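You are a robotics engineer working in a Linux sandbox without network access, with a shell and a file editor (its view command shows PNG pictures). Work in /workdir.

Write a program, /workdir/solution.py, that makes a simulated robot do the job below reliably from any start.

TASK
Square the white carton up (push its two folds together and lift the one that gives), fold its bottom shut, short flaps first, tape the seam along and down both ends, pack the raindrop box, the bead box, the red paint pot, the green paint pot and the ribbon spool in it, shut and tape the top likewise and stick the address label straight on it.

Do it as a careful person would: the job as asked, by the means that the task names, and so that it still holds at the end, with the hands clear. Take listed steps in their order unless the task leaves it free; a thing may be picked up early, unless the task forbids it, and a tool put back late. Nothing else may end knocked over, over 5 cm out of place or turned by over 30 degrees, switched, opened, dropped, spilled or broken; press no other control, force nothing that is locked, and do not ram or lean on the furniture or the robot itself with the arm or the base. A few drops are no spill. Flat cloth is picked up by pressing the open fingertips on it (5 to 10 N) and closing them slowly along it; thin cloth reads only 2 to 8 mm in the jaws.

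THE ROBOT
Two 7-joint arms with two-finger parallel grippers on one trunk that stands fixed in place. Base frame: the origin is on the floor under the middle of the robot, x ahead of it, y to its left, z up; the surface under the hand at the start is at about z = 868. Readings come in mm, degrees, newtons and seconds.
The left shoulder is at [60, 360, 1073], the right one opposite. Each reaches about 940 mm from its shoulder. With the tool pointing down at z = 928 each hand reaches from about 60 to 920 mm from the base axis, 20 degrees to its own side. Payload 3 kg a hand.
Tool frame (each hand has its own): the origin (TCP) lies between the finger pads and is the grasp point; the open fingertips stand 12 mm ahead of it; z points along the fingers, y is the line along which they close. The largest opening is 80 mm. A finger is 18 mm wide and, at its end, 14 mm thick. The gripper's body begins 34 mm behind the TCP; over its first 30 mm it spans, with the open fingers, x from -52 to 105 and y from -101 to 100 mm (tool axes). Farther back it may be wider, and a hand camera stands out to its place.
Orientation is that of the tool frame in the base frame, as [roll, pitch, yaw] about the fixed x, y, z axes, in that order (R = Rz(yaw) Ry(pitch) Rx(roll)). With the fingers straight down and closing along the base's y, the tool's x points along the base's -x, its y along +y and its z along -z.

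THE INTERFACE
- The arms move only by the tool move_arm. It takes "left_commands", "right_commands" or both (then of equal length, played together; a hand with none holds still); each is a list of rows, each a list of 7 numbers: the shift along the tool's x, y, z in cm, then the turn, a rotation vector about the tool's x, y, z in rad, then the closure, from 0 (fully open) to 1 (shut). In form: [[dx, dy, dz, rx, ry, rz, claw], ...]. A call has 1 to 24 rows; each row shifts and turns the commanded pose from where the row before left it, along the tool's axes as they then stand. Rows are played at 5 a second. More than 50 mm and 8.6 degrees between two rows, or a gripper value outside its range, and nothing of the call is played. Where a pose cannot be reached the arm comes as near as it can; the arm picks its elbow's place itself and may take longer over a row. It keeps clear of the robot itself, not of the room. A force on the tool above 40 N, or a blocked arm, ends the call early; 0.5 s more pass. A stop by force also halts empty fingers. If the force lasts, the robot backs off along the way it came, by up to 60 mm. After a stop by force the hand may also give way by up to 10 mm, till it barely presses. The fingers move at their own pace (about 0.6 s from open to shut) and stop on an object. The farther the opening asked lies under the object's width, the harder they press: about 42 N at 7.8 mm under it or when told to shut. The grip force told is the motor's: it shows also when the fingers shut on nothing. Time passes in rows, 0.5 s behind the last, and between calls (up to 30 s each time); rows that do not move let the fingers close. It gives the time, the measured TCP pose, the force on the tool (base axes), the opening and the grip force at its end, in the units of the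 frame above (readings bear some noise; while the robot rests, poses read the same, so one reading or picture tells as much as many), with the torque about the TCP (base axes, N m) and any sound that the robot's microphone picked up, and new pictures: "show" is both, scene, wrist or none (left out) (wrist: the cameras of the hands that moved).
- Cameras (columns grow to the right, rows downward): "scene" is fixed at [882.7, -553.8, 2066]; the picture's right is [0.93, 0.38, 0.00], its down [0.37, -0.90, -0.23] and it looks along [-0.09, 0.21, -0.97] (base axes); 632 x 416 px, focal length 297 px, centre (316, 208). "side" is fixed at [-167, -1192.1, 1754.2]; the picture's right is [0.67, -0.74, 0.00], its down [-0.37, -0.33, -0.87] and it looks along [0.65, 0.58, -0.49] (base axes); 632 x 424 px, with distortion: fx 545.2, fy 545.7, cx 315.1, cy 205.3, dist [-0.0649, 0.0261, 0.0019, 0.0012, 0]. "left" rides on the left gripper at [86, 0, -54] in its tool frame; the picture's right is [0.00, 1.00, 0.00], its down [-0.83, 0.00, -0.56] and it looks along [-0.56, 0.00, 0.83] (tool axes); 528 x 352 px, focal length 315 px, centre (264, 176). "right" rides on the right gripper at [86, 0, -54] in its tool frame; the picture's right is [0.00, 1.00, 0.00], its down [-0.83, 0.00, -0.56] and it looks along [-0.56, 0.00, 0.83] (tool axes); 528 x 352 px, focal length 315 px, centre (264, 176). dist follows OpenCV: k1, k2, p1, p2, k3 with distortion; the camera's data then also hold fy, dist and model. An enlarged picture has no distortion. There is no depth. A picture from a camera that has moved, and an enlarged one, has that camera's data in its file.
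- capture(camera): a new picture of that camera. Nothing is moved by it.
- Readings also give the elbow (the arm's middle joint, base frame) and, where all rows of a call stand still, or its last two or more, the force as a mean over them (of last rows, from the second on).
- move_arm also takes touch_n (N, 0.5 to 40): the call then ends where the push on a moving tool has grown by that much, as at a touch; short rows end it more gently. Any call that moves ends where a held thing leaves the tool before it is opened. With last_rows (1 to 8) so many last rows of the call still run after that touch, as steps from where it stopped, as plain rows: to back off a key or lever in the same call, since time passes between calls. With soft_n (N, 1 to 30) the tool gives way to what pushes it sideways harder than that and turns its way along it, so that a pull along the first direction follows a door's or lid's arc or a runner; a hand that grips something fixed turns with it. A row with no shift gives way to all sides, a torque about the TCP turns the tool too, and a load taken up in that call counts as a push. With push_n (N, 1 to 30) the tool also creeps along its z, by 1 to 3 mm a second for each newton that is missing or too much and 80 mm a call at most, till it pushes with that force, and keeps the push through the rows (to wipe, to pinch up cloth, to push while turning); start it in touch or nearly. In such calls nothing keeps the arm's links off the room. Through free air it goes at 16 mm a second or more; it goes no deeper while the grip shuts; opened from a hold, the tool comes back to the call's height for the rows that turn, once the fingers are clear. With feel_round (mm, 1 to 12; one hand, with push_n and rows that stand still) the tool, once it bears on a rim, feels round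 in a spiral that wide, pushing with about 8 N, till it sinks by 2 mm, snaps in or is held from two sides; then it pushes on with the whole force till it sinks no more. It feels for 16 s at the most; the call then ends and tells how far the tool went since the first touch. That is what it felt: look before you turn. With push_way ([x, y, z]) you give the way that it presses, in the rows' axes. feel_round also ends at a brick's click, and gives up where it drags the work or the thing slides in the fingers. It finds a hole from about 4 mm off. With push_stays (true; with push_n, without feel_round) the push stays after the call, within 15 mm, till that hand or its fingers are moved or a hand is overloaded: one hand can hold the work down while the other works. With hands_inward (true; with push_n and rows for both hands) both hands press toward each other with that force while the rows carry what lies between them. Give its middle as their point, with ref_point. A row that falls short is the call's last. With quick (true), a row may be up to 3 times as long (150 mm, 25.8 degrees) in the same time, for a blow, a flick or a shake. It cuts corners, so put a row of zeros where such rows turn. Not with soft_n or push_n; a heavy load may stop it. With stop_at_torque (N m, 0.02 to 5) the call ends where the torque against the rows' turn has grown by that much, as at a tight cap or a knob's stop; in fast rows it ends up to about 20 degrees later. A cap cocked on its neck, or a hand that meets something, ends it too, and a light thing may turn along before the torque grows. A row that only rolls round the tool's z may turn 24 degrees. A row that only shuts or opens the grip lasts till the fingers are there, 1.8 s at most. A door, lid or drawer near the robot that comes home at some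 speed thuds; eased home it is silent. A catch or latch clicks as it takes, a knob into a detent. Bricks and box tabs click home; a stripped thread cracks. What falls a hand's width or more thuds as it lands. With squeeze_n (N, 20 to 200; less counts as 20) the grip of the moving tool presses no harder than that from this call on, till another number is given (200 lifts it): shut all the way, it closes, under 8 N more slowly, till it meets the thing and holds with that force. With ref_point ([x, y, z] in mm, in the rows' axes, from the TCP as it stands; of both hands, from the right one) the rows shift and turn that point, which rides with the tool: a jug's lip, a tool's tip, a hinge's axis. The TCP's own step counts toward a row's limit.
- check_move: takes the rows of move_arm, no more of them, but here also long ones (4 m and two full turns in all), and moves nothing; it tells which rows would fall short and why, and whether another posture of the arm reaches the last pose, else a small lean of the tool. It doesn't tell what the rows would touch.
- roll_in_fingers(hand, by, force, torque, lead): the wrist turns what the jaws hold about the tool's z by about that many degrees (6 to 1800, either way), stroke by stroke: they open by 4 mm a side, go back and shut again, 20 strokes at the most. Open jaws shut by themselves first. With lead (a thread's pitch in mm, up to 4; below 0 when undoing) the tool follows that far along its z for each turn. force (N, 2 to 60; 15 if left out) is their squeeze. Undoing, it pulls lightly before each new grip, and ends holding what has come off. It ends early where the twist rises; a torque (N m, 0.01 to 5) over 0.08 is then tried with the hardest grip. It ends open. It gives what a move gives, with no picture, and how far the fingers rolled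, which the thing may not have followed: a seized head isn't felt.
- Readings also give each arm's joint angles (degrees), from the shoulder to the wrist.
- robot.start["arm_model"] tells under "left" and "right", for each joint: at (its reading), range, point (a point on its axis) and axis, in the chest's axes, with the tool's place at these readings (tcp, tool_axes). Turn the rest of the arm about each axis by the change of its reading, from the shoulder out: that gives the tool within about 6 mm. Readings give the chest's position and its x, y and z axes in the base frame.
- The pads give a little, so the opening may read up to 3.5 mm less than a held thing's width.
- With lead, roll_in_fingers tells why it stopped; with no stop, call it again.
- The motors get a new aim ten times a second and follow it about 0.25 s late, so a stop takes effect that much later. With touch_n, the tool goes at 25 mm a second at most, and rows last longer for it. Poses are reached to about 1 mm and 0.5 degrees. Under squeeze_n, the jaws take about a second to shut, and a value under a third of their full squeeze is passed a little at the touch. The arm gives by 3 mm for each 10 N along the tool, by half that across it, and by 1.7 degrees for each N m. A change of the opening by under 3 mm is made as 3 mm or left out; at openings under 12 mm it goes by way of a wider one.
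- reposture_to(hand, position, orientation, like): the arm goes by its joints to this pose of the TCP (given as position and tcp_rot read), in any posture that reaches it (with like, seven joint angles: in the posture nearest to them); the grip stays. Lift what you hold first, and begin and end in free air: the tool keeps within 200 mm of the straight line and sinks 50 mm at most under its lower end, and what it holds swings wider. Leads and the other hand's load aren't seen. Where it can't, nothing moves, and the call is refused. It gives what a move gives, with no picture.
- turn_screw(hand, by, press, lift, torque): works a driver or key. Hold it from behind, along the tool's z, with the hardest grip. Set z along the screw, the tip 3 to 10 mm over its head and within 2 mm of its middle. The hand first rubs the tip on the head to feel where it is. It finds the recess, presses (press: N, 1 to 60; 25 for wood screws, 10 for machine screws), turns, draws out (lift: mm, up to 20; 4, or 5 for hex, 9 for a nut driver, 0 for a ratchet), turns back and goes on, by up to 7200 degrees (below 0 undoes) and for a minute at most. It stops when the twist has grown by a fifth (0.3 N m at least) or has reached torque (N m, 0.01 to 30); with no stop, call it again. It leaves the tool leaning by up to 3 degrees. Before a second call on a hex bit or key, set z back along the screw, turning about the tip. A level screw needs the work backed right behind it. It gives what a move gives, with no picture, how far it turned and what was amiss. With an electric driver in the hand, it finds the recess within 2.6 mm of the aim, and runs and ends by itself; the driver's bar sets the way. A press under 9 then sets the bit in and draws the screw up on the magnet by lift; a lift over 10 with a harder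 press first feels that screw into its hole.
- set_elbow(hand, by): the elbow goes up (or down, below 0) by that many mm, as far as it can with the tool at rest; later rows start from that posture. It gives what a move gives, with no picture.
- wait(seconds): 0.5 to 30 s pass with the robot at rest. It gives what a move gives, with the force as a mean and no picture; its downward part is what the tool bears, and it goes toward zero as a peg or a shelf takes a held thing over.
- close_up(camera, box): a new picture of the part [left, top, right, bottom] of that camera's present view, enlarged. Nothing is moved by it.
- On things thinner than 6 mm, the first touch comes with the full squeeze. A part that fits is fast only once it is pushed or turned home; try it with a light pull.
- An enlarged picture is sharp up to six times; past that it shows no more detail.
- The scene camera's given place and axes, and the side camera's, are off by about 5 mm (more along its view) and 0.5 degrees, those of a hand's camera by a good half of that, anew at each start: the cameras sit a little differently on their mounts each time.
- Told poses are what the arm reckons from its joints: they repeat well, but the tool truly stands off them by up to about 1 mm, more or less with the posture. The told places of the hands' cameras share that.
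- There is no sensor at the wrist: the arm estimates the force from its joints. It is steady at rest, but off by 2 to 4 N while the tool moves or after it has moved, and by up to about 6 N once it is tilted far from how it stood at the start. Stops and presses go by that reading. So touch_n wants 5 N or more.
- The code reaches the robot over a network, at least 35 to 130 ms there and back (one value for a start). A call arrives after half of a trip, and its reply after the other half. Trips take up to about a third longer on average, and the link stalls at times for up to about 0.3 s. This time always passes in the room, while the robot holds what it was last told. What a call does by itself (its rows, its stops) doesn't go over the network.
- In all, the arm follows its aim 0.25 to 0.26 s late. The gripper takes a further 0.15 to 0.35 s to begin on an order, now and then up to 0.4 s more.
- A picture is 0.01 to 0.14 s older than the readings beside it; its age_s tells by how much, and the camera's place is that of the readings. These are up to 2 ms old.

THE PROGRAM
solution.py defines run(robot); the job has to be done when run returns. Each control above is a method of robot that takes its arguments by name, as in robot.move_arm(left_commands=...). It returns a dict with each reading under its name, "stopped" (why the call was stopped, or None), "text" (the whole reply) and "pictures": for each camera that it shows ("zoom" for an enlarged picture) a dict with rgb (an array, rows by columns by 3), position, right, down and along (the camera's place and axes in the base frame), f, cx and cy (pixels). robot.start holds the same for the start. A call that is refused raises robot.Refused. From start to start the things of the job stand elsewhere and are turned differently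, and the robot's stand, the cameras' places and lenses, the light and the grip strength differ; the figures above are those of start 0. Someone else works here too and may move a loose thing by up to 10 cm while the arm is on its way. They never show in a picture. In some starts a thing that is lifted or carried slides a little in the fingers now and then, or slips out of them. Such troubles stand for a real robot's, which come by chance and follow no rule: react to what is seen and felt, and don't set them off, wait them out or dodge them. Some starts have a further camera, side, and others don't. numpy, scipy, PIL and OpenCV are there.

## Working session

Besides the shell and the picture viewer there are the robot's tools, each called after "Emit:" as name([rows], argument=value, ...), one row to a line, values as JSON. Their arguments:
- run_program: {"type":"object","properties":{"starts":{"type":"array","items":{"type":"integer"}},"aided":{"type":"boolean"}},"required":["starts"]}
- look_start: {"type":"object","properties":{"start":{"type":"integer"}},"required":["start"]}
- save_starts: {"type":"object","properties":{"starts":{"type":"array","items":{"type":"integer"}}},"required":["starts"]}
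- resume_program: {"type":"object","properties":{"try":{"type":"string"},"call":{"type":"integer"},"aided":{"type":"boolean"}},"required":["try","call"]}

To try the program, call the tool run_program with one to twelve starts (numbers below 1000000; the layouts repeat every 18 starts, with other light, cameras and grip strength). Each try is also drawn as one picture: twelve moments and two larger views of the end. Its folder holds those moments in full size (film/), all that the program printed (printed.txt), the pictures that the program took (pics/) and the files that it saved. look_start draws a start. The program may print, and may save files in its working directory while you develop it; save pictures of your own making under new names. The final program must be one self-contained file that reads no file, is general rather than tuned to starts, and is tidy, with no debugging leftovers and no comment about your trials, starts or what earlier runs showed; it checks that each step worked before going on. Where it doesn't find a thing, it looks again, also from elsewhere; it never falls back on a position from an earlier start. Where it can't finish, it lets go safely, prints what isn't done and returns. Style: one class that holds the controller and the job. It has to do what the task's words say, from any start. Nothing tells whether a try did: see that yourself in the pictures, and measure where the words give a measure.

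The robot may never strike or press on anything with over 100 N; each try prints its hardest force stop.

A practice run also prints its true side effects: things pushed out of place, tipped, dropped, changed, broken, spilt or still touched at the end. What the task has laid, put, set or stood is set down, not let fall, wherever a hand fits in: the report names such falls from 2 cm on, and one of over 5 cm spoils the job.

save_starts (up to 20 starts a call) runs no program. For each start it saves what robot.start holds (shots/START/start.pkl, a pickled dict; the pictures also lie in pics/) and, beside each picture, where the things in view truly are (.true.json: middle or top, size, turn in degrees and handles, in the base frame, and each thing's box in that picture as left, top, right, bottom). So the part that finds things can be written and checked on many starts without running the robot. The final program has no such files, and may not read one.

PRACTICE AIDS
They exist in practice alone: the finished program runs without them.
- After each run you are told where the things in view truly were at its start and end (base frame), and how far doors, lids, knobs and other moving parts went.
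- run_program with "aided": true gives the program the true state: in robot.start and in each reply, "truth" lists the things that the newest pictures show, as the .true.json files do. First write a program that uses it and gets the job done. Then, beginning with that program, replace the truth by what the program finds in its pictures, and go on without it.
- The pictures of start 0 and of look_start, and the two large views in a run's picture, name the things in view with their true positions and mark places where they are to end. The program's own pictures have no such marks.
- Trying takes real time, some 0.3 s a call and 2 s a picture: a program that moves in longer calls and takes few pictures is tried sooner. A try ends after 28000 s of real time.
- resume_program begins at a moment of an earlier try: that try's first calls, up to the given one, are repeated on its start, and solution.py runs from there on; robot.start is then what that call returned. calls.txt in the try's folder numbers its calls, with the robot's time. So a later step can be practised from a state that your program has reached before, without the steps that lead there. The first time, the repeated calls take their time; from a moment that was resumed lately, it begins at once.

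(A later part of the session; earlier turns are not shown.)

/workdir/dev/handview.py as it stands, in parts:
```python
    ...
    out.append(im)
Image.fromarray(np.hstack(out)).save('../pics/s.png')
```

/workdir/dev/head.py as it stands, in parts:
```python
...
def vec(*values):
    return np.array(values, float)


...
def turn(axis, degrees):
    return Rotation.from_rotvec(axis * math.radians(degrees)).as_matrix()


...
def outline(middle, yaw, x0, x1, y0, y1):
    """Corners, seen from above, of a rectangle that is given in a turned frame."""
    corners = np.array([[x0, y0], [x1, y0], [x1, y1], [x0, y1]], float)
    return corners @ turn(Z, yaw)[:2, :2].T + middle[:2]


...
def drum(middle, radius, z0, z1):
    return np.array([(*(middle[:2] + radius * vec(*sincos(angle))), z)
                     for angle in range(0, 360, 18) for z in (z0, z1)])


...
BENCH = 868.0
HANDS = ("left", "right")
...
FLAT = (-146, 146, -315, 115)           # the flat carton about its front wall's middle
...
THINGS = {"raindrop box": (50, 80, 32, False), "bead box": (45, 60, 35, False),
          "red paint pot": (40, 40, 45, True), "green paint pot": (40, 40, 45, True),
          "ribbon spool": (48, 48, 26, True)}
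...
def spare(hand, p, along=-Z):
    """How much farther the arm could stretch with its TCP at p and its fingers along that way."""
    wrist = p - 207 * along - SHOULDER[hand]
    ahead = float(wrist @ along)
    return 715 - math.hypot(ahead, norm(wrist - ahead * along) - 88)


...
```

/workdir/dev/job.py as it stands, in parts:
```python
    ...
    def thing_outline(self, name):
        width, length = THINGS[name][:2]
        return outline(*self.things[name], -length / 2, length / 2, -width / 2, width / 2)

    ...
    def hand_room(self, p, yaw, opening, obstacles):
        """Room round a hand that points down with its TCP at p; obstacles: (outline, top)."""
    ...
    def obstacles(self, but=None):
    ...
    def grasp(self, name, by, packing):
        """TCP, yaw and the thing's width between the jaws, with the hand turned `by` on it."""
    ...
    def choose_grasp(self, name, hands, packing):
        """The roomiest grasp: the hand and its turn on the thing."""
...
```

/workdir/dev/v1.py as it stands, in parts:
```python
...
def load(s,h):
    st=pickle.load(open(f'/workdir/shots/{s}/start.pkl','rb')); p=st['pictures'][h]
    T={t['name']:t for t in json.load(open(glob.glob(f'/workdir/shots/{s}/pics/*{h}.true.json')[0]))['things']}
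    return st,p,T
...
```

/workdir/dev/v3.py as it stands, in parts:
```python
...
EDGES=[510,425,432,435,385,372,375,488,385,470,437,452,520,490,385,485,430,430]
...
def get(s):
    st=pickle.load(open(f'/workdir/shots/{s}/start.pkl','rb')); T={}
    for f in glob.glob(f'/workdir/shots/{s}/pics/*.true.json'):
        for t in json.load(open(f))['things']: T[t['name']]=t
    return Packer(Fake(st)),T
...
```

```bash
cd /workdir/dev; cat job2.py; cat see.py
```

```text
    # ------------------------------------------------------ turning and packing

    def turn_over(self):
        """Pinches the carton by its long walls and rolls it onto its taped bottom."""
        self.park(*HANDS)
        self.find_carton()
        middle, yaw = self.carton
        across = turn(Z, yaw) @ Y
        high = vec(min(middle[0], 560), middle[1], BENCH + 265)
        self.pinch_half = HALF_WIDE + 70
        for roll, tilt in ((-90, 0), (-180, -35)):
            self.carry(high, yaw, roll, tilt, mm=40)
        self.pinch_half = HALF_WIDE + 25
        held = middle + (TOP_UPTURNED + 2 - TURN_PINCH) * Z
        self.carry(held + 60 * Z, yaw, -180, -35)
        self.pinch_half = HALF_WIDE + 4
        self.carry(held, yaw, -180, -35)
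        if not self.squeeze(across, 10, 16):
            raise Stuck("the carton was not felt between the hands")
        self.pinch_half = self.pinch_middle()[1] - 9 * sincos(35)[0]
        self.carry(held + 40 * Z, yaw, -180, -35, mm=12)
        for roll, tilt in ((-180, -35), (-180, 0), (-90, 0), (0, 0), (0, 40)):
            self.carry(high, yaw, roll, tilt)
        self.carry(middle + (TURN_PINCH + 60) * Z, yaw, 0, 40)
        self.carry(middle + (TURN_PINCH + 8) * Z, yaw, 0, 40, mm=12)
        self.lower_pinched(across)
        self.top = TOP_UPRIGHT
        self.shift(left=40 * across + 140 * Z, right=-40 * across + 140 * Z)
        self.park(*HANDS)

    def let_go_flaps(self):
        self.must(**{hand: [(None, None, 44)] * 4 + [self.flap_grip(hand, 140)] for hand in HANDS})
        self.park("right", "left")

    def pack(self, name):
        (x, y), yaw, under = PACKED[name][:3]
        clear = BENCH + TOP_UPRIGHT + FLAP + 50
        _, height, span = self.take(name, ("left",), clear, packing=True)
        p = self.at(x, y, FLOOR + under + height - self.top)
        self.must(mm=30, left=self.swing("left", vec(p[0], p[1], clear), self.carton[1] + yaw))
        self.set_down("left", p, span)
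        if name == "bead box":
            z = FLOOR + height + 2 - self.top
            self.must(mm=8, left=[(self.at(x, 18, z),)] + [(None, None, 0)] * 4
                      + [(self.at(x, 42, z),), (self.at(x, 38, z),)] + [(None, None, span + 10)] * 4)
        self.must(mm=25, left=[(vec(*self.aim["left"][0][:2], clear),)])
        del self.things[name]

    # --------------------------------------------------------------- labelling

    def peel_label(self):
        """Pinches the label's overhanging end and draws it off the feeder."""
        for _ in range(3):
            self.find_label()
            middle, yaw = self.label
            M = turn(Z, yaw)

            def at(x, z, opening=None, slope=38):
                return middle + M @ vec(x - 60, 0, z), M @ frame(turn(Y, slope) @ X, Y), opening

            self.must(left=self.swing("left", at(-90, 170)[0], yaw - 90, 40) + [at(-80, 120, slope=60), at(-50, 40)])
            self.must(mm=6, left=[at(-20, 2), at(4, 4), at(8, 19, 30), at(11, 24, 14)] + [(None, None, 0)] * 5)
            self.must(mm=8, left=[at(16, 42), at(26, 70), at(30, 100), at(10, 140)])
            if self.label_in_hand():
                return
            self.must(left=[at(-90, 170, 40, 90)])
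        raise Stuck("could not peel the label off")

    def stick_label(self):
        """Lays the label lengthwise on the left flap, far end first, and presses it down all over."""
        s, c = sincos(45)

        def crease_at(x, z):
            """The stiff piece in the jaws ends there."""
            return self.at(x - 41 * c, LABEL_PLACE, z + 2 + 41 * s, frame(turn(Y, 45) @ X, Y))

        self.must(left=[crease_at(20, 110)])
        self.must(mm=6, left=[crease_at(20, 76)] + [crease_at(58 - 80 * sincos(a)[1], 80 * sincos(a)[0])
                                                   for a in (55, 40, 30, 20, 10, 4)])
        if self.feel("left", -Z, 5, 14) is None:
            raise Stuck("the label did not meet the carton")
        self.jaws("left", 12)
        self.shift(mm=5, left=turn(Z, self.carton[1]) @ vec(-40, 0, 14))
        self.must(left=[self.at(-50, LABEL_PLACE, 70, down(-90)), self.at(48, LABEL_PLACE, 50, down(), 54)])
        for opening in (54, 0):
            self.must(left=[self.at(48, LABEL_PLACE, 12, down(), opening, back=TIP)] * 4)
            self.must(mm=5, left=[self.at(48, LABEL_PLACE, 5, down(), back=TIP)])
            gone = self.feel("left", -Z, 12, 14)
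            if gone is None:
                raise Stuck("the label was not felt")
            self.must(mm=8, left=[self.at(x, LABEL_PLACE, z, down(), back=TIP) for x in (48, 24, 0, -24, -48)
                                  for z in (10, 5 - gone, 5 - gone, 5 - gone, 10)])
        self.shift(left=100 * Z)

    # ------------------------------------------------------------------ seeing

    def view(self, hand):
        """A picture from that hand's camera; its colours are logarithms, balanced on the bench's wood."""
        shot = self.robot.capture(camera=hand)["pictures"][hand]
        rgb = cv2.GaussianBlur(shot["rgb"].astype(np.float32), (0, 0), 0.8) + 4
        hsv = cv2.cvtColor(rgb / 255, cv2.COLOR_RGB2HSV)
        wood = (abs(hsv[..., 0] - 37) < 12) & (abs(hsv[..., 1] - 0.48) < 0.17)
        if wood.mean() > 0.12:
            self.wood[hand] = np.median(rgb[wood & (hsv[..., 2] >= np.median(hsv[wood, 2]))], axis=0)
        logs = np.log(rgb / self.wood[hand] * vec(1.26, 1, 0.66)).astype(np.float32)
        tool, free = self.pose(hand)[1], np.ones(wood.shape, np.float32)
        free[FINGER_ROW:] = 0
        return SimpleNamespace(
            hand=hand, tool=tool, eye=vec(*shot["position"]) + tool @ self.mount[hand],
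            axes=np.array([shot["right"], shot["down"], shot["along"]]), focus=shot["f"],
            centre=vec(shot["cx"], shot["cy"]) - 0.5, free=free,
            red=logs[..., 0] - logs[..., 1], blue=logs[..., 2] - logs[..., 1],
            light=np.log(rgb.max(axis=2) / self.wood[hand][0]).astype(np.float32))

    def mount_offset(self, hand, views):
        """Where the camera really sits, from where its pictures show the open fingers' black pads."""
        view = views[-1]
        dark = np.max([each.light for each in views], axis=0) < -1.1
        dark[:FINGER_ROW - 10] = False
        labels, count = ndimage.label(ndimage.binary_opening(dark, np.ones((5, 5))))
        pads = sorted((np.argwhere(labels == k + 1) for k in range(count)), key=len)[-2:]
        if len(pads) < 2:
            return np.zeros(3)
        first, second = sorted(pads, key=lambda pad: pad[0, 1])
        a, b = first[:, 1].max() + 0.5, second[:, 1].min() - 0.5
        pixel = vec((a + b) / 2, (first[0, 0] + second[0, 0]) / 2 - 0.5)
        seen = vec(*(pixel - view.centre), view.focus) * 2 * PAD_CORNER[1] / max(b - a, 1)
        offset = PAD_CORNER * vec(1, 0, 1) - view.tool.T @ view.axes.T @ seen - CAMERA
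        return offset if norm(offset) < 10 else np.zeros(3)

    def peak(self, views, colours, height, size, region):
        """The place in the region (x0, x1, y0, y1) where a patch of that size has most of the colours."""
        xs, ys = np.arange(region[0], region[1], 3.0), np.arange(region[2], region[3], 3.0)
        grid = np.stack(np.meshgrid(xs, ys, [BENCH + height], indexing="ij"), axis=-1)[:, :, 0]
        seen = sum(sample(view, view.free, grid) for view in views)
        plan = 1
        for rank, colour in enumerate(colours):
            amount = sum(sample(view, shade(view, colour), grid) for view in views) / np.maximum(seen, 1)
            amount = cv2.GaussianBlur(amount, (0, 0), size / 9, borderType=cv2.BORDER_CONSTANT)
            plan = plan * (np.minimum(amount, 0.25) + 0.05 if rank else amount)
        return grid[np.unravel_index(plan.argmax(), plan.shape)][:2]

    def see_edge(self, views):
        """x of the bench's front edge; its face reaches 30 mm down."""
        xs = np.arange(300.0, 700, 2)
        grid = np.stack(np.meshgrid(xs, np.arange(-600.0, 300, 6), [BENCH - 30], indexing="ij"), axis=-1)[:, :, 0]
        seen = sum(sample(view, view.free, grid) for view in views).sum(axis=1)
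        top = sum(sample(view, np.maximum(shade(view, "wood"), shade(view, "paper")), grid) for view in views)
        return float(xs[np.cumsum((top.sum(axis=1) - 0.6 * seen)[::-1])[::-1].argmax()])

    def flat_shape(self, p):
        return [block(p, p[2], FLAT, BENCH + 3, BENCH + 10)]

    def gun_shape(self, p):
        """Its red hub and handle."""
        return [drum(p[:2] + (turn(Z, p[2]) @ GUN_ROLL)[:2], 36, BENCH + 53, BENCH + 54),
                block(p, p[2], (-152, -23, -25, -5), BENCH + 16, BENCH + 43)]

    def label_shape(self, p):
        return [block(p, p[2], (-60, 60, -46, 46), BENCH + LABEL_HEIGHT, BENCH + LABEL_HEIGHT)]

    def carton_shape(self, p):
        """After x, y and yaw come the angles of the flaps that stand up: long ones first."""
        M, top = turn(Z, p[2]), BENCH + self.top
        solids = [block(p, p[2], (-HALF_LONG, HALF_LONG, -HALF_WIDE, HALF_WIDE), BENCH, top)]
        for out, angle in zip((Y, -Y, X, -X), p[3:]):
            s, c = sincos(angle)
            reach, half = (LONG_HINGE, 114) if out[1] else (SHORT_HINGE, 98)
            corners = [out * (reach - s * up + c * thick) + Z * (c * up + s * thick - 4 * abs(out[0]))
                       + np.cross(Z, out) * along
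                       for up in (0, FLAP) for thick in (-1.8, 1.8) for along in (-half, half)]
            solids.append(np.array(corners) @ M.T + (p[0], p[1], top))
        return solids

    def see_flat(self, views):
        x, y = self.peak(views, ["white"], 10, 300, (self.edge, self.edge + 340, -800, 200))
        p = fit(views, {"white": 2}, self.flat_shape,
                [(x, y + dy, yaw) for dy in (40, 100, 160) for yaw in (-15, 0, 15)], (25, 25, 6))
        return (vec(p[0], p[1], BENCH), p[2]) if share(views, "white", self.flat_shape(p)) > 0.85 else None

    def see_gun(self, views):
        def by_hub(p):
            return vec(*(p[:2] - (turn(Z, p[2]) @ GUN_ROLL)[:2]), p[2])

        x, y = self.peak(views, ["red"], 53, 70, (self.edge, self.edge + 400, -950, -300))
        p = by_hub(fit(views, {"red": 2}, lambda p: self.gun_shape(by_hub(p)),
                       [(x, y, yaw) for yaw in range(-90, 91, 4)], (8, 8, 3)))
        return (vec(p[0], p[1], BENCH + 29), p[2]) if share(views, "red", self.gun_shape(p)) > 0.7 else None

    def see_label(self, views):
        """The white sheet on the dark feeder."""
        x, y = self.peak(views, ["dark"], 45, 150, (self.edge + 150, self.edge + 500, -300, 350))
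        z = BENCH + LABEL_HEIGHT
        rough = fit(views, {"dark": 2, "white": 1}, lambda p: [block(p, p[2], (-36, 82, -60, 60), BENCH, z)],
                    [(x + dx, y + dy, yaw) for dx in range(-60, 61, 20) for dy in (-30, 0, 30) for yaw in (-30, 0, 30)],
                    (15, 15, 10))
        p = fit(views, {"paper": 2}, self.label_shape,
                [(rough[0], rough[1], wrap(rough[2] + by, 90)) for by in range(-30, 31, 10)], (10, 10, 6))
        found = share(views, "paper", self.label_shape(p)) > 0.65 and norm(rough[:2] - p[:2]) < 45
        return (vec(p[0], p[1], z), p[2]) if found else None

    def see_thing(self, name, views, region, base=0):
        """By its colour; its white sticker hardly counts, and a pot has the colour on its lid alone."""
        width, length, height, is_round = THINGS[name]
        bottom, top, count = BENCH + base, BENCH + base + height, 2 if is_round else 3

        def shape(p):
            if is_round:
                return [drum(p, width / 2, top - 10 if "pot" in name else bottom, top)]
            return [block(p, p[2], (-length / 2, length / 2, -width / 2, width / 2), bottom, top)]

        x, y = self.peak(views, [COLOURS[name], "white"], base + height - 8, length, region)
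        guesses = [(x + dx, y + dy, yaw)[:count] for dx in (-10, 0, 10) for dy in (-10, 0, 10)
                   for yaw in ([0] if is_round else range(-90, 90, 20))]
        p = fit(views, {COLOURS[name]: 2, "white": 1.1}, shape, guesses, (5, 5, 10)[:count])
        found = share(views, COLOURS[name], shape(p)) > 0.25
        return (vec(p[0], p[1], BENCH), 0 if is_round else p[2]) if found else None

    def see_carton(self, views, flaps):
        """Near where it was; `flaps` are the rough angles of those that stand up."""
        (x, y, _), yaw = self.carton
        guesses = [(x + dx, y + dy, yaw + by, *flaps) for dx in (-80, -40, 0, 40, 80) for dy in (-80, -40, 0, 40, 80)
                   for by in (-15, 0, 15)]
        p = fit(views, {"white": 2}, lambda p: self.carton_shape([*p, *flaps]),
                [guess[:3] for guess in guesses], (15, 15, 6))
        p = fit(views, {"white": 2}, self.carton_shape, [(*p, *flaps)], (4, 4, 2) + (6,) * len(flaps))
        return (vec(p[0], p[1], BENCH), p[2]) if share(views, "white", self.carton_shape(p)) > 0.7 else None

    # ----------------------------------------------------------------- looking

    def look(self, target, pitch, distance, **azimuths):
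        """Views of a point by the named hands, looking along their azimuths, `pitch` off the vertical."""
        ways = {}
        for hand, azimuth in azimuths.items():
            M, (s, c) = turn(Z, azimuth), sincos(pitch)
            R = M @ turn(Y, CAMERA_PITCH - pitch - 8) @ down()
            p = (target[hand] if isinstance(target, dict) else target) - distance * M @ vec(s, 0, -c) - R @ CAMERA
            ways[hand] = self.swing(hand, p, azimuth, 80)[:-1] + [(p, R, 80)] * 3
        self.move(**ways)
        return [self.view(hand) for hand in azimuths]

    def search(self, what, see, target, pitch, distance, **azimuths):
        """Looks at where a thing was, then from farther off and from other sides, and closely again."""
        for farther, aside in ((0, 0), (120, 0), (120, 20), (120, -20)):
            found = see(self.look(target, pitch, distance + farther,
                                  **{hand: azimuth + aside for hand, azimuth in azimuths.items()}))
            if found:
                return found
        raise Stuck(f"could not find the {what}")

    def survey(self):
        """Finds the bench's edge and everything on it, and where the cameras sit on the hands."""
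        self.park(*HANDS)
        views = []
        for aside in (0, 170, -170):
            for x, pitch, distance in ((500, 24, 480), (700, 44, 590)):
                targets = {"left": vec(x, 60 + aside, BENCH), "right": vec(x, -480 + aside, BENCH)}
                views += self.look(targets, pitch, distance, left=0, right=0)
            if not aside:
                for hand in HANDS:
                    own = [view for view in views if view.hand == hand]
                    self.mount[hand] = self.mount_offset(hand, own)
                    for view in own:
                        view.eye += view.tool @ self.mount[hand]
            self.edge = self.see_edge(views)
            self.flat, self.gun, self.label = self.see_flat(views), self.see_gun(views), self.see_label(views)
            region = (self.edge, self.edge + 450, -330, 400)
            self.things = {name: self.see_thing(name, views, region) for name in THINGS}
            places = {"carton": self.flat, "tape gun": self.gun, "label": self.label, **self.things}
            missing = [name for name, place in places.items() if place is None]
            if not missing:
                return
        raise Stuck("could not find the " + ", the ".join(missing))

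    def find_flat(self):
        middle = self.flat[0] + turn(Z, self.flat[1]) @ vec(0, -100, 0)
        self.flat = self.search("flat carton", self.see_flat, middle, 30, 480, left=-55, right=40)

    def find_carton(self, flaps=()):
        for _ in range(3):
            before = self.carton[0]
            self.carton = self.search("carton", lambda views: self.see_carton(views, flaps),
                                      before + 60 * Z, 42, 500, left=-50, right=50)
            if norm(self.carton[0] - before) < 40:
                return

    def find_gun(self):
        for _ in range(3):
            before, yaw = self.gun
            self.gun = self.search("tape gun", self.see_gun, before - turn(Z, yaw) @ X * 30, 22, 310, right=yaw)
            if norm(self.gun[0] - before) < 25:
                return

    def find_label(self):
        arm = self.label[0] - SHOULDER["left"]
        self.label = self.search("label", self.see_label, self.label[0], 42, 340,
                                 left=math.degrees(math.atan2(arm[1], arm[0])))

    def around(self, name, reach):
        x, y, _ = self.things[name][0]
        return x - reach, x + reach, y - reach, y + reach

    def find_thing(self, name, hand):
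        middle = self.things[name][0]
        arm = middle - SHOULDER[hand]
        self.things[name] = self.search(
            name, lambda views: self.see_thing(name, views, self.around(name, 220)), middle, 30, 420,
            **{hand: math.degrees(math.atan2(arm[1], arm[0]))})
```

```bash
cd /workdir/dev; cat aid.py stages.py b.py G S; ls ../; ls ../runs* | tail -5
```

```text
import pickle, base64, os, traceback
from PIL import Image
np.set_printoptions(precision=1,suppress=True,linewidth=170)
_log=open('log.txt','w')
def log(*a): print(*a,file=_log,flush=True)
EDGES=[510,425,432,435,385,372,375,488,385,470,437,452,520,490,385,485,430,430]
LABELS=[(858,50),(765,21),(763,29),(816,-88),(754,-50),(730,12),(749,120),(808,100),(708,-50),(871,-29),(753,78),(808,100),(870,48),(808,150),(786,-31),(772,88),(805,-76),(758,150)]
class Tap:
    def __init__(s,robot,owner): s.r=robot; s.o=owner; s.start=robot.start; s.Refused=robot.Refused
    def __getattr__(s,name):
        f=getattr(s.r,name)
        def g(**k):
            r=f(**k); s.o.note(name,r,k); return r
        return g
class Dev(Packer):
    def __init__(s,robot):
        s.truth={}; s.time=robot.start.get('time_s',0); s.n=0
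        for t in robot.start.get('truth') or []: s.truth[t['name']]=t
        super().__init__(Tap(robot,s))
    def note(s,name,r,k):
        for t in r.get('truth') or []: s.truth[t['name']]=t
        s.time=r.get('time_s',s.time); s.last=r
        if name not in('move_arm','reposture_to'): return
        who=[f.name for f in traceback.extract_stack() if f.name not in('g','note','move','must','shift','run','work','<module>','_run_code','_run_module_code','run_path','_run_module_as_main','<lambda>')][-2:]
        o=f"{r['time_s']:.0f} {'.'.join(who)}"
        for h in HANDS:
            if h+'_commands' in k or k.get('hand')==h:
                q=vec(*r[h+'_joint angles']); m=np.minimum(q-vec(-164,-99,-164,6,-164,-33,-209),vec(164,99,164,174,164,179,119)-q)
                o+=f" {h[0].upper()}{np.round(r[h+'_position']).astype(int)} F{np.round(r[h+'_ft_force']).astype(int)} w{r[h+'_gripper_width']:.0f}"+(f' q{m.argmin()+1}!{m.min():.0f}' if m.min()<8 else '')
                if name=='reposture_to': o+=f' q{q.astype(int)}'
        if r.get('heard'): o+=' heard='+r['heard']
        if r.get('stopped'): o+=' STOP '+str(r['stopped'])[:80]
        for l in r['text'].split('\n'):
            if 'short by' in l: o+=' SHORT '+l[l.find('(row'):][:90]
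        log(o+' |'+s.ptxt())
    def ptxt(s):
        o=''
        for n,t in s.truth.items():
            if n=='white carton': o=f" C{np.array(t['centre']).astype(int)} y{t['yaw']:.0f} t{t['tilt']}"+o
            elif 'now' in t and abs(t['now'])>2.5 and n.split()[2:] not in(['back','wall'],['right','wall']): o+=' '+''.join(w[0] for w in n.split()[2:4])+f"{t['now']:.0f}"
        return o
    def snap(s,name,p=None,mm=600,cam='side'):
        if cam not in s.cams: return
        c=s.cams[cam]; H,W=c['shape']
        p=s.at(0,0,0) if p is None else p; d=p-c['position']; z=d@c['along']
        u=c['cx']+c['f']*(d@c['right'])/z; v=c['cy']+c['f']*(d@c['down'])/z; w=min(mm/2*c['f']/z,H*.74)
        u=np.clip(u,w,W-w); v=np.clip(v,w/1.5,H-w/1.5)
        r=s.robot.close_up(camera=cam,box=[int(u-w),int(v-w/1.5),int(u+w),int(v+w/1.5)])
        Image.fromarray(r['pictures']['zoom']['rgb']).save(f'a{s.time:04.0f}_{name}.png')
    def refresh(s):
        for c in s.cams: s.robot.capture(camera=c)
    def checkpoint(s,name):
        st={k:v for k,v in s.__dict__.items() if k not in('robot','reply','last','fresh')}
        pickle.dump(st,open(f'state_{name}.pkl','wb')); log(f'== {name} t={s.time}')
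    def tr(s,kind):
        T=s.truth; M=lambda y:turn(Z,y)
        if kind in THINGS: t=T[kind]; return vec(*t['centre']),t['yaw']+90,(.01 if THINGS[kind][3] else 180)
        if kind=='gun': t=T['red tape gun']; return vec(*t['centre']),t['yaw'],360
        if kind=='label': t=T['address label']; return vec(*t['centre']),t['yaw']+90,360
        if kind=='flat': t=T['white carton left wall']; yaw=T['white carton inside']['yaw']+90; return vec(*T['white carton inside']['top'])+M(yaw)@X*40,yaw,360
        if kind=='carton':
            W={n:s.fresh.get('white carton'+n) for n in('',' back wall',' left wall',' right wall')}; c=s.carton[0]; o=[]
            for n,t in W.items():
                if t:
                    long=n in('',' back wall'); yaw=t['yaw']+(0 if long else 90); yaw=s.carton[1]+wrap(yaw-s.carton[1],180); q=vec(*t['centre']); d=M(yaw)@(Y if long else X)
                    o.append([*(q-d*np.sign(d@(q-c))*(101.7 if long else 116.7)),yaw])
            o=np.mean(o,0); return o[:3],o[3],180
    def view(s,hand):
        v=super().view(hand); v.rgb=s.last['pictures'][hand]['rgb']; v.shot={k:x for k,x in s.last['pictures'][hand].items()}; v.truth=s.last.get('truth'); v.wood=s.wood[hand]; return v
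    def rec(s,kind,views,found,args=()):
        try:
            s.fresh={t['name']:t for v in views for t in v.truth}; c,yaw,per=s.tr(kind)
            e=None if found is None else (*(found[0]-c)[:2],wrap(found[1]-yaw,per))
        except Exception as x: c=yaw=None; e=None if found is None else 'no truth'
        log('SEE',kind,len(views),np.array(e) if isinstance(e,tuple) else e,None if found is None else (found[0][:2],round(float(found[1]),1)))
        s.nv=getattr(s,'nv',0)+1
        pickle.dump(dict(kind=kind,views=[dict(hand=v.hand,shot=v.shot,tool=v.tool,wood=v.wood) for v in views],args=args,true=(c,yaw),state={k:s.__dict__[k] for k in('edge','top','carton','mount','things')}),open(f'v{s.nv:03d}_{kind.replace(" ","")}.pkl','wb')); return found
    def see_flat(s,v): return s.rec('flat',v,super().see_flat(v))
    def see_gun(s,v): return s.rec('gun',v,super().see_gun(v))
    def see_label(s,v): return s.rec('label',v,super().see_label(v))
    def see_carton(s,v,f): return s.rec('carton',v,super().see_carton(v,f),(f,))
    def see_thing(s,n,v,*a): return s.rec(n,v,super().see_thing(n,v,*a),a)
    def label_in_hand(s): return True
def run(robot):
    s=KIND(robot); names=[n for n,_ in STAGES]; first=0
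    s.cams={k:{**{a:(np.array(b) if isinstance(b,list) else b) for a,b in p.items() if a!='rgb'},'shape':p['rgb'].shape[:2]} for k,p in robot.start.get('pictures',{}).items() if k in('scene','side')}
    if STATE:
        s.__dict__.update(pickle.loads(base64.b64decode(STATE))); first=names.index(FROM if FROM!="end" else s.next); s.reply=robot.wait(seconds=.5); s.refresh()
    for name,f in STAGES[first:]:
        s.checkpoint(name)
        try: f(s)
        except Stuck as e:
            log('STUCK',name,e); print('STUCK',name,e); s.snap('stuck',s.aim['right'][0],800); return
        s.next=(names+[None])[names.index(name)+1]
        if name==UNTIL: break
    s.checkpoint('end')
def _plan(s): s.survey(); s.choose_places(); log('edge',s.edge,'station',s.station,'square',s.squaring[0],'pack',s.packing[0],'mount',s.mount)
def _shut(s): s.splay_flaps(); s.park(*HANDS); s.find_carton(SPLAYED); s.fold_short_flaps(); s.fold_long_flaps()
def _hold(s): s.park(*HANDS); s.find_carton(AJAR); s.park('right'); s.hold_flaps(); s.take_gun(); _gt(s,'taken')
def _tape(s): log('whole',s.roll_tape(True))
def _gt(s,tag):
    s.robot.capture(camera='right'); t=s.truth.get('red tape gun'); p,R=s.pose('right')
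    if t: log(tag,{k:v for k,v in t.items() if k in('yaw','tilt')},'in gun',GUN_HAND@R.T@(vec(*t['centre'])-p)+GUN_GRIP,s.reply['right_ft_torque'],s.reply['right_grip_force'])
def _pack(s):
    s.find_carton(OPEN); s.park('right')
    for n in THINGS:
        s.pack(n); s.view('left'); t=s.truth.get(n)
        if t: log(n,turn(Z,-s.carton[1])@(vec(*t['centre'])-s.carton[0]),t['yaw'],t.get('tilt'))
    s.park('left'); s.snap('packed',None,400,'scene')
def _aside(s): s.carry_by_flaps(*s.packing); s.let_go_flaps()
def _back(s): s.put_gun_back(); s.shift(left=80*Z); s.park(*HANDS); s.snap('taped',None,450)
def _label(s):
    s.find_carton(); s.park('right'); s.peel_label(); s.stick_label(); s.park('left'); s.find_carton(); s.park(*HANDS); s.snap('label',None,450); s.snap('label2',None,450,'scene')
    t=s.truth.get('address label')
    if t: log('label',t['yaw']-s.carton[1]+90,t['tilt'],t['foot_top_z'],turn(Z,-s.carton[1])@(vec(*t['centre'])-s.at(0,0,0)))
def _turn(s): s.carry_by_flaps(*s.station)
STAGES=[('plan',_plan),('clear',lambda s:s.clear_bench()),('slide',lambda s:s.slide_flat()),('square',lambda s:s.square_up()),('stand',lambda s:s.stand_up()),
 ('turn',_turn),('shut',_shut),('hold',_hold),('tape',_tape),('back',_back),('flip',lambda s:s.turn_over()),('aside',_aside),('pack',_pack),('return',_turn),
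 ('shut2',_shut),('hold2',_hold),('tape2',_tape),('back2',_back),('label',_label)]
# usage: b.py KIND UNTIL [run FROM]
import sys,glob,base64,pickle,os,py_compile
kind,until=sys.argv[1:3]; state=None; frm=None
if len(sys.argv)>3:
    run=sorted(glob.glob('/workdir/runs/*'))[-1] if sys.argv[3]=='-' else glob.glob(f'/workdir/runs/{sys.argv[3]}*')[0]; frm=sys.argv[4]
    raw=open(f'{run}/state_{frm}.pkl','rb').read(); state=base64.b64encode(raw).decode(); t=pickle.loads(raw)['time']
    n=[int(l.split()[0]) for l in open(run+'/calls.txt') if float(l.split()[1])<=t+.01][-1]; print('resume',os.path.basename(run),n)
src=''.join(open(f).read() for f in ('head.py','job.py','job2.py','see.py','aid.py','stages.py') if os.path.exists(f))
open('../solution.py','w').write(src+f'KIND={kind}\nUNTIL={until!r}\nFROM={frm!r}\nSTATE={state!r}\n'); py_compile.compile('../solution.py',doraise=True)
#!/usr/bin/env python3
# condensed log of a run: G [run] [from-stage] [to-stage]; repeated callers are folded to their last line
import sys,glob,re
a=sys.argv[1:]+[None]*3
run=sorted(glob.glob('/workdir/runs/*'))[-1] if a[0] in(None,'-') else glob.glob(f'/workdir/runs/{a[0]}*')[0]
on=a[1] is None; L=[]
for l in open(run+'/log.txt'):
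    l=re.sub(r' +',' ',l.rstrip()).replace('[ ','[')
    if l.startswith('== '):
        if l.split()[1]==a[1]: on=True
        if l.split()[1]==a[2]: on=False
    if on: L.append(l)
prev=None
for i,l in enumerate(L):
    w=l.split(); nxt=L[i+1].split() if i+1<len(L) else []
    if len(w)>1 and len(nxt)>1 and w[1]==nxt[1] and re.search('feel|squeeze|lower_pinched|park',w[1]) and not re.search('STOP|SHORT|heard',l): continue
    if '|' in l:
        h,t=l.split('|',1); l=h+('|'+t if t!=prev else ''); prev=t
    print(l[:200])
#!/bin/bash
# summary of runs: S [run] [pattern]
r=$(ls -d /workdir/runs/${1}* | tail -1); echo $r; sed 's/ \+/ /g;s/\[ /[/g;s/np.float64//g;s/array//g' $r/log.txt | grep -E "${2:-^SEE|STOP|SHORT|STUCK|^whole|^taken|^label|^edge}" | cut -d'|' -f1 | cut -c1-170
__pycache__
dev
pics
runs
shots
solution.py
start0
summ.py
054_start13
055_start13
056_start13
057_start13
058_start8
```

```bash
cd /workdir/dev; ./G 058 clear | head -30; ls ../runs/058_start8 ../runs/058_start8/pics | head -70
```

```text
== clear t=10.0
14 take.park R[400 -400 1230] F[0 0 -1] w80 q[-7 -38 0 131 0 87 -6] | C[560 -280 870] y-90 t0
17 clear_bench.take L[606 -14 973] F[1 -1 0] w61 
SEE bead box 1 [1.1 -1.3 -0.2] (array([607.1, -16.3]), -58.2)
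18 clear_bench.take L[606 -17 950] F[0 1 0] w61 
20 clear_bench.take L[608 -17 909] F[0 -1 2] w61 STOP stopped in row 5 (left hand): the force on the tool changed by as much as was as 
22 clear_bench.take L[607 -14 993] F[0 0 0] w61 
23 clear_bench.take L[607 -16 974] F[0 0 -1] w61 
SEE bead box 1 [0.8 -1. -0.5] (array([606.8, -16. ]), -58.5)
24 clear_bench.take L[607 -16 949] F[0 0 0] w61 
26 clear_bench.take L[607 -16 910] F[0 0 2] w61 STOP stopped in row 5 (left hand): the force on the tool changed by as much as was as 
28 clear_bench.take L[607 -16 993] F[0 0 0] w61 
29 clear_bench.take L[607 -15 974] F[1 0 2] w61 
SEE bead box 1 [1. -1.5 -0.6] (array([607. , -16.5]), -58.6)
30 clear_bench.take L[606 -16 949] F[0 1 0] w61 
32 clear_bench.take L[607 -16 909] F[-1 1 2] w61 STOP stopped in row 5 (left hand): the force on the tool changed by as much as was as 
34 clear_bench.take L[606 -15 993] F[1 0 -1] w61 
35 clear_bench.take L[607 -16 974] F[0 1 0] w61 
SEE bead box 1 [0.8 -1.3 -0.7] (array([606.8, -16.3]), -58.7)
36 clear_bench.take L[606 -16 949] F[1 -1 2] w61 
38 clear_bench.take L[607 -16 910] F[0 0 2] w61 STOP stopped in row 5 (left hand): the force on the tool changed by as much as was as 
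40 clear_bench.take L[607 -16 993] F[0 -1 0] w61 
41 clear_bench.take L[606 -16 974] F[0 0 0] w61 
SEE bead box 1 [1. -1.4 -0.5] (array([607. , -16.4]), -58.5)
42 clear_bench.take L[607 -17 949] F[1 0 1] w61 
44 clear_bench.take L[607 -18 910] F[-1 0 2] w61 STOP stopped in row 5 (left hand): the force on the tool changed by as much as was as 
46 clear_bench.take L[608 -15 993] F[0 -1 0] w61 
47 clear_bench.take L[608 -16 974] F[0 0 0] w61 
SEE bead box 1 [1.1 -1.2 -0.6] (array([607.1, -16.2]), -58.6)
48 clear_bench.take L[606 -17 949] F[1 -1 0] w61 
../runs/058_start8:
a0058_stuck.png
calls.txt
film
film.png
log.txt
pics
printed.txt
solution.py
state_clear.pkl
state_plan.pkl
v001_flat.pkl
v002_gun.pkl
v003_label.pkl
v004_raindropbox.pkl
v005_beadbox.pkl
v006_redpaintpot.pkl
v007_greenpaintpot.pkl
v008_ribbonspool.pkl
v009_beadbox.pkl
v010_beadbox.pkl
v011_beadbox.pkl
v012_beadbox.pkl
v013_beadbox.pkl
v014_beadbox.pkl
v015_beadbox.pkl

../runs/058_start8/pics:
000_left.json
000_left.png
000_right.json
000_right.png
000_scene.json
000_scene.png
000_side.json
000_side.png
007_left.json
007_left.png
008_right.json
008_right.png
010_left.json
010_left.png
011_right.json
011_right.png
016_left.json
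016_left.png
022_left.json
022_left.png
028_left.json
028_left.png
034_left.json
034_left.png
040_left.json
040_left.png
046_left.json
046_left.png
052_left.json
052_left.png
057_zoom.json
057_zoom.png
```

View /workdir/runs/058_start8/film.png

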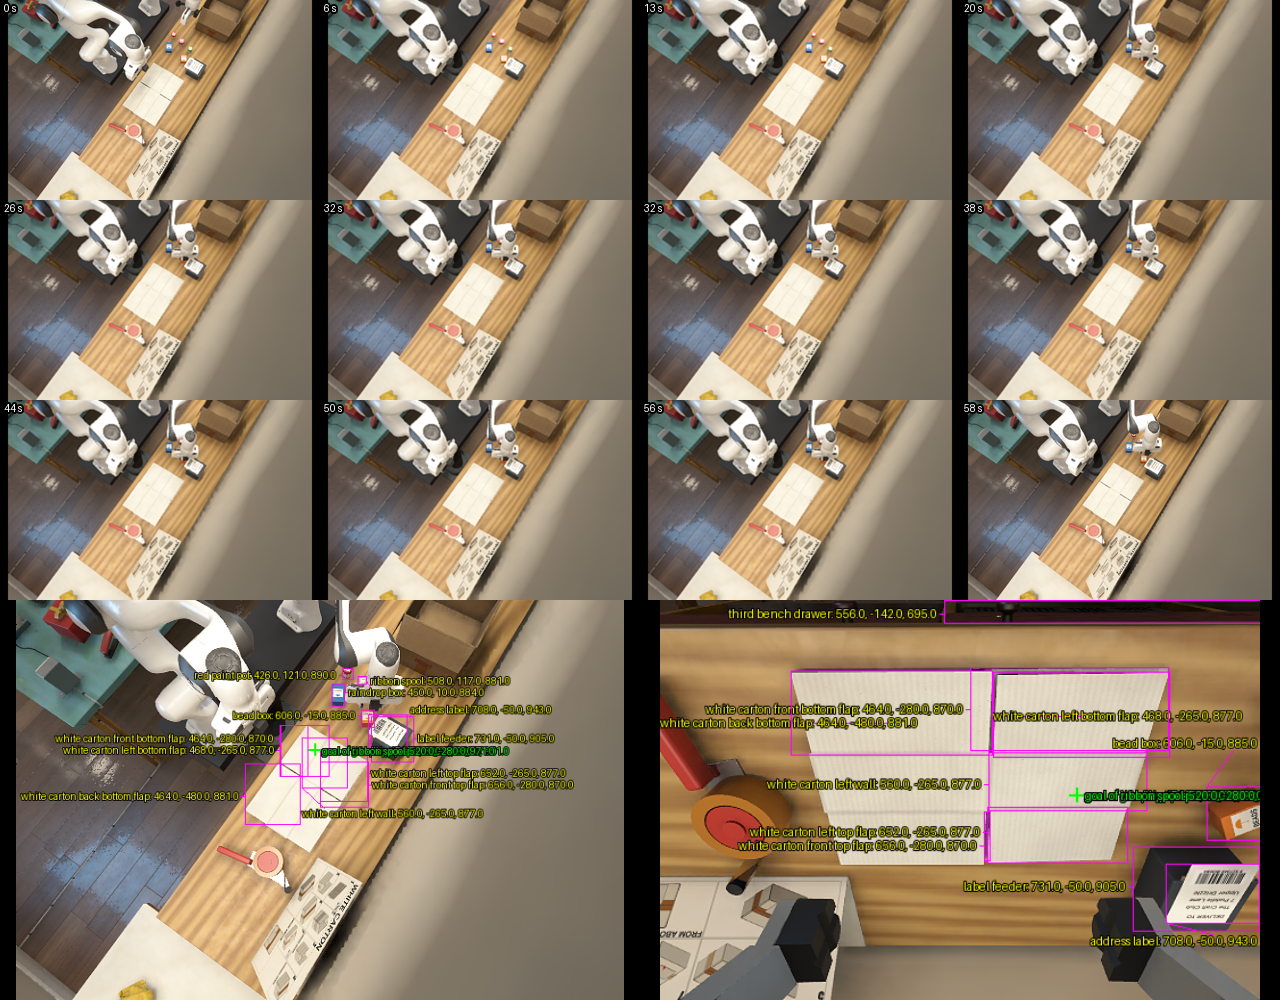

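View /workdir/runs/058_start8/pics/016_left.png

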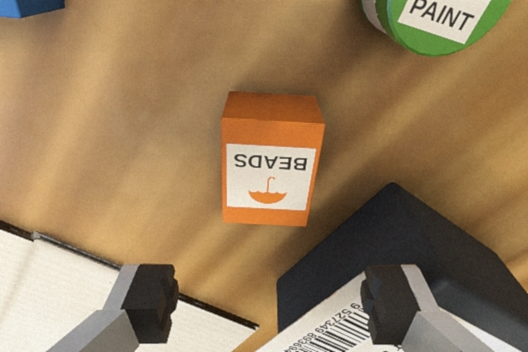

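```bash
cd /workdir/dev; ls ../shots/0 ../shots/0/pics; cat v3.py | head -40; python3 -c "
import json
for t in json.load(open('/workdir/shots/8/pics/000_scene.true.json'))['things'][:3]: print(t)
" 2>&1 | head
```

```text
../shots/0:
pics
start.pkl

../shots/0/pics:
000_left.json
000_left.png
000_left.true.json
000_right.json
000_right.png
000_right.true.json
000_scene.json
000_scene.png
000_scene.true.json
000_side.json
000_side.png
000_side.true.json
import pickle,json,glob,time,sys
exec(open('head.py').read()+open('job.py').read()+open('see.py').read())
np.set_printoptions(precision=1,suppress=True,linewidth=200)
EDGES=[510,425,432,435,385,372,375,488,385,470,437,452,520,490,385,485,430,430]
class Fake:
    def __init__(s,st): s.start=st
    def capture(s,camera): return s.start
def get(s):
    st=pickle.load(open(f'/workdir/shots/{s}/start.pkl','rb')); T={}
    for f in glob.glob(f'/workdir/shots/{s}/pics/*.true.json'):
        for t in json.load(open(f))['things']: T[t['name']]=t
    return Packer(Fake(st)),T
def vis(v,P,m=25):
    u=project(v,P); return m<u[0]<528-m and m<u[1]<254-m
if __name__=='__main__':
  E={};O=[]
  for s in range(18):
    p,T=get(s); p.edge=EDGES[s]
    for h in HANDS:
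        v=p.view(h); o=p.mount_offset(h,[v]); O.append(o); p.mount[h]=o; v=p.view(h)
        if not o.any(): continue
        def rep(n,r,c,yaw,per=360):
            E.setdefault(n,[]).append([s,*(r[0]-c)[:2],wrap(r[1]-yaw,per)] if r else [s,99,99,99])
        for n in THINGS:
            c=vec(*T[n]['centre'])
            if vis(v,c): rep(n,p.see_thing(n,[v],(p.edge,p.edge+450,-250,380)),c,T[n]['yaw']+90,.001 if THINGS[n][3] else 180)
        t=T['address label']; c=vec(*t['centre'])
        if vis(v,c,40): rep('label',p.see_label([v]),c,t['yaw']+90)
        t=T.get('red tape gun')
        if t and vis(v,vec(*t['centre'])): rep('gun',p.see_gun([v]),vec(*t['centre']),t['yaw'])
        t=T['white carton inside']; yaw=t['yaw']+90; c=vec(*t['top'][:2],BENCH)+turn(Z,yaw)@X*40
        if vis(v,c-100*Y,60): rep('flat',p.see_flat([v]),c,yaw)
        if vis(v,vec(p.edge,v.eye[1],BENCH),5): E.setdefault('edge',[]).append([s,p.see_edge([v])-p.edge,0,0])
  O=np.array(O); O=O[O.any(1)]; print(len(O),'mount mean',np.median(O,0),'sd',O.std(0))
  for n,e in E.items():
    e=np.array(e); ok=np.abs(e[:,1:]).max(1)<15; print(f'{n:16}',len(e),'mean',e[ok,1:].mean(0),'sd',e[ok,1:].std(0),'bad',e[~ok].tolist())
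{'name': 'white carton', 'centre': [560.0, -280.0, 870.0], 'size': [230.0, 91.0, 4.0], 'yaw': -90.0, 'tilt': 0, 'foot_top_z': [868.0, 871.0]}
{'name': 'raindrop box', 'centre': [450.0, 10.0, 884.0], 'size': [50.0, 80.0, 32.0], 'yaw': -150.0, 'tilt': 0, 'foot_top_z': [868.0, 900.0], 'box': [328, 87, 341, 110]}
{'name': 'white carton inside', 'top': [520.0, -280.0, 971.0], 'size': [218.0, 188.0], 'yaw': -90.0}
```

```bash
cd /workdir/dev; cat > w1.py <<'EOF'
from v3 import *
def setup(s):
    p,T=get(s); p.edge=EDGES[s]
    t=T['address label']; p.label=vec(*t['centre']),t['yaw']+90
    t=T['red tape gun']; p.gun=vec(*t['centre']),t['yaw']
    t=T['white carton inside']; yaw=t['yaw']+90; p.flat=vec(*t['top'][:2],BENCH)+turn(Z,yaw)@X*40,yaw
    p.things={n:(vec(*T[n]['centre'][:2],BENCH),0 if THINGS[n][3] else T[n]['yaw']+90) for n in THINGS}
    return p,T
if __name__=='__main__':
  for s in range(18):
    p,T=setup(s); o=f"{s} lab{p.label[0][:2]} y{p.label[1]:.0f} fd{T['label feeder']['size']}"
    for n in THINGS:
        ob=p.obstacles(but=n); r=[]
        for pk in (False,True):
            h,by=p.choose_grasp(n,('left',) if pk else HANDS,pk); q,yaw,sp=p.grasp(n,by,pk); r.append((p.hand_room(q,yaw,sp+16,ob),spare(h,q+110*Z)))
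        if min(r[0][0],r[1][0])<8 or r[0][1]<5: o+=f' {n.split()[0]} {np.round(r).astype(int).tolist()}'
    print(o)
EOF
python3 w1.py
```

```text
Traceback (most recent call last):
  File "/workdir/dev/w1.py", line 11, in <module>
    p,T=setup(s); o=f"{s} lab{p.label[0][:2]} y{p.label[1]:.0f} fd{T['label feeder']['size']}"
        ~~~~~^^^
  File "/workdir/dev/w1.py", line 5, in setup
    t=T['red tape gun']; p.gun=vec(*t['centre']),t['yaw']
      ~^^^^^^^^^^^^^^^^
KeyError: 'red tape gun'
```

```bash
cd /workdir/dev; python3 - <<'EOF'
import json,glob
for s in range(18):
    T={}
    for f in glob.glob(f'/workdir/shots/{s}/pics/*.true.json'):
        for t in json.load(open(f))['things']: T[t['name']]=t
    print(s,[ (n,T[n]['centre'][:2],T[n]['yaw']) for n in T if 'gun' in n], sorted(n for n in T if not n.startswith('white carton') and 'gun' not in n and n not in ('raindrop box','bead box','red paint pot','green paint pot','ribbon spool','address label','label feeder') and 'drawer' not in n)[:8])
EOF
```

```text
0 [] []
1 [] []
2 [] []
3 [] []
4 [] []
5 [] []
6 [] ['open cardboard box']
7 [] []
8 [] []
9 [] ['open cardboard box']
10 [] []
11 [] []
12 [] []
13 [] []
14 [] []
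15 [] []
16 [] []
17 [] []
```

```bash
cd /workdir/dev; sed -i "s/    t=T\['red tape gun'\]; p.gun=vec(\*t\['centre'\]),t\['yaw'\]//" w1.py; python3 w1.py
```

```text
Traceback (most recent call last):
  File "/workdir/dev/w1.py", line 11, in <module>
    p,T=setup(s); o=f"{s} lab{p.label[0][:2]} y{p.label[1]:.0f} fd{T['label feeder']['size']}"
                                                                   ~^^^^^^^^^^^^^^^^
KeyError: 'label feeder'
```

```bash
cd /workdir/dev; sed -i "s/ fd{T\['label feeder'\]\['size'\]}//" w1.py; python3 w1.py
```

```text
0 lab[858.  50.] y0 bead [[43, 151], [-8, 150]]
1 lab[765.  21.] y-8 red [[18, 4], [18, -116]]
2 lab[763.  29.] y33
3 lab[816. -88.] y4 bead [[22, 49], [-16, 42]]
4 lab[754. -50.] y0 bead [[1, 61], [14, 72]]
5 lab[730.  12.] y-16 ribbon [[-8, 136], [-8, 136]]
6 lab[749. 120.] y26 bead [[8, 188], [11, 197]]
7 lab[808. 100.] y0 bead [[-1, 102], [-3, 104]]
8 lab[708. -50.] y0 bead [[-20, 124], [-17, 128]]
9 lab[871. -29.] y2 raindrop [[-17, 33], [-3, 41]]
10 lab[753.  78.] y28
11 lab[808. 100.] y0 raindrop [[-10, 73], [1, 77]]
12 lab[870.  48.] y11
13 lab[808. 150.] y0 raindrop [[-5, 110], [7, 121]] bead [[-8, 178], [-4, 176]]
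14 lab[786. -31.] y-28 bead [[45, 121], [0, 120]]
15 lab[772.  88.] y-14
16 lab[805. -76.] y6
17 lab[758. 150.] y0 raindrop [[-33, 145], [-19, 137]] bead [[48, 207], [5, 215]]
```

```bash
cd /workdir/dev; cat > w2.py <<'EOF'
from w1 import *
def draw(p,extra=()):
    im=np.full((300,420,3),255,np.uint8)
    def P(q): return np.round(np.c_[(400-q[:,1])*.55,(950-q[:,0])*.5]).astype(np.int32)
    def poly(q,c): cv2.polylines(im,[P(q)],True,c,1,cv2.LINE_AA)
    poly(outline(*p.label,-37,83,-60,60),(0,0,0)); poly(outline(*p.label,-60,60,-46,46),(120,120,120)); poly(outline(*p.flat,*FLAT),(180,180,180))
    poly(outline(vec(p.edge,0),0,0,570,-900,600),(90,140,190))
    for n,c in zip(THINGS,[(255,0,0),(0,140,255),(0,0,255),(0,160,0),(255,0,255)]):
        if n in p.things: poly(drum(p.things[n][0],THINGS[n][0]/2,0,0)[:,:2] if THINGS[n][3] else p.thing_outline(n),c)
    for q,c in extra: poly(q,c)
    return im
if __name__=='__main__':
    I=[]
    for s in (0,1,3,4,5,7,8,9,11,13,14,17):
        p,T=setup(s); im=draw(p); cv2.putText(im,str(s),(5,20),0,.7,(0,0,0)); I.append(im)
    cv2.imwrite('../pics/s.png',np.vstack([np.hstack(I[i:i+3]) for i in range(0,12,3)]))
EOF
python3 w2.py
```

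```text
(no output)
```

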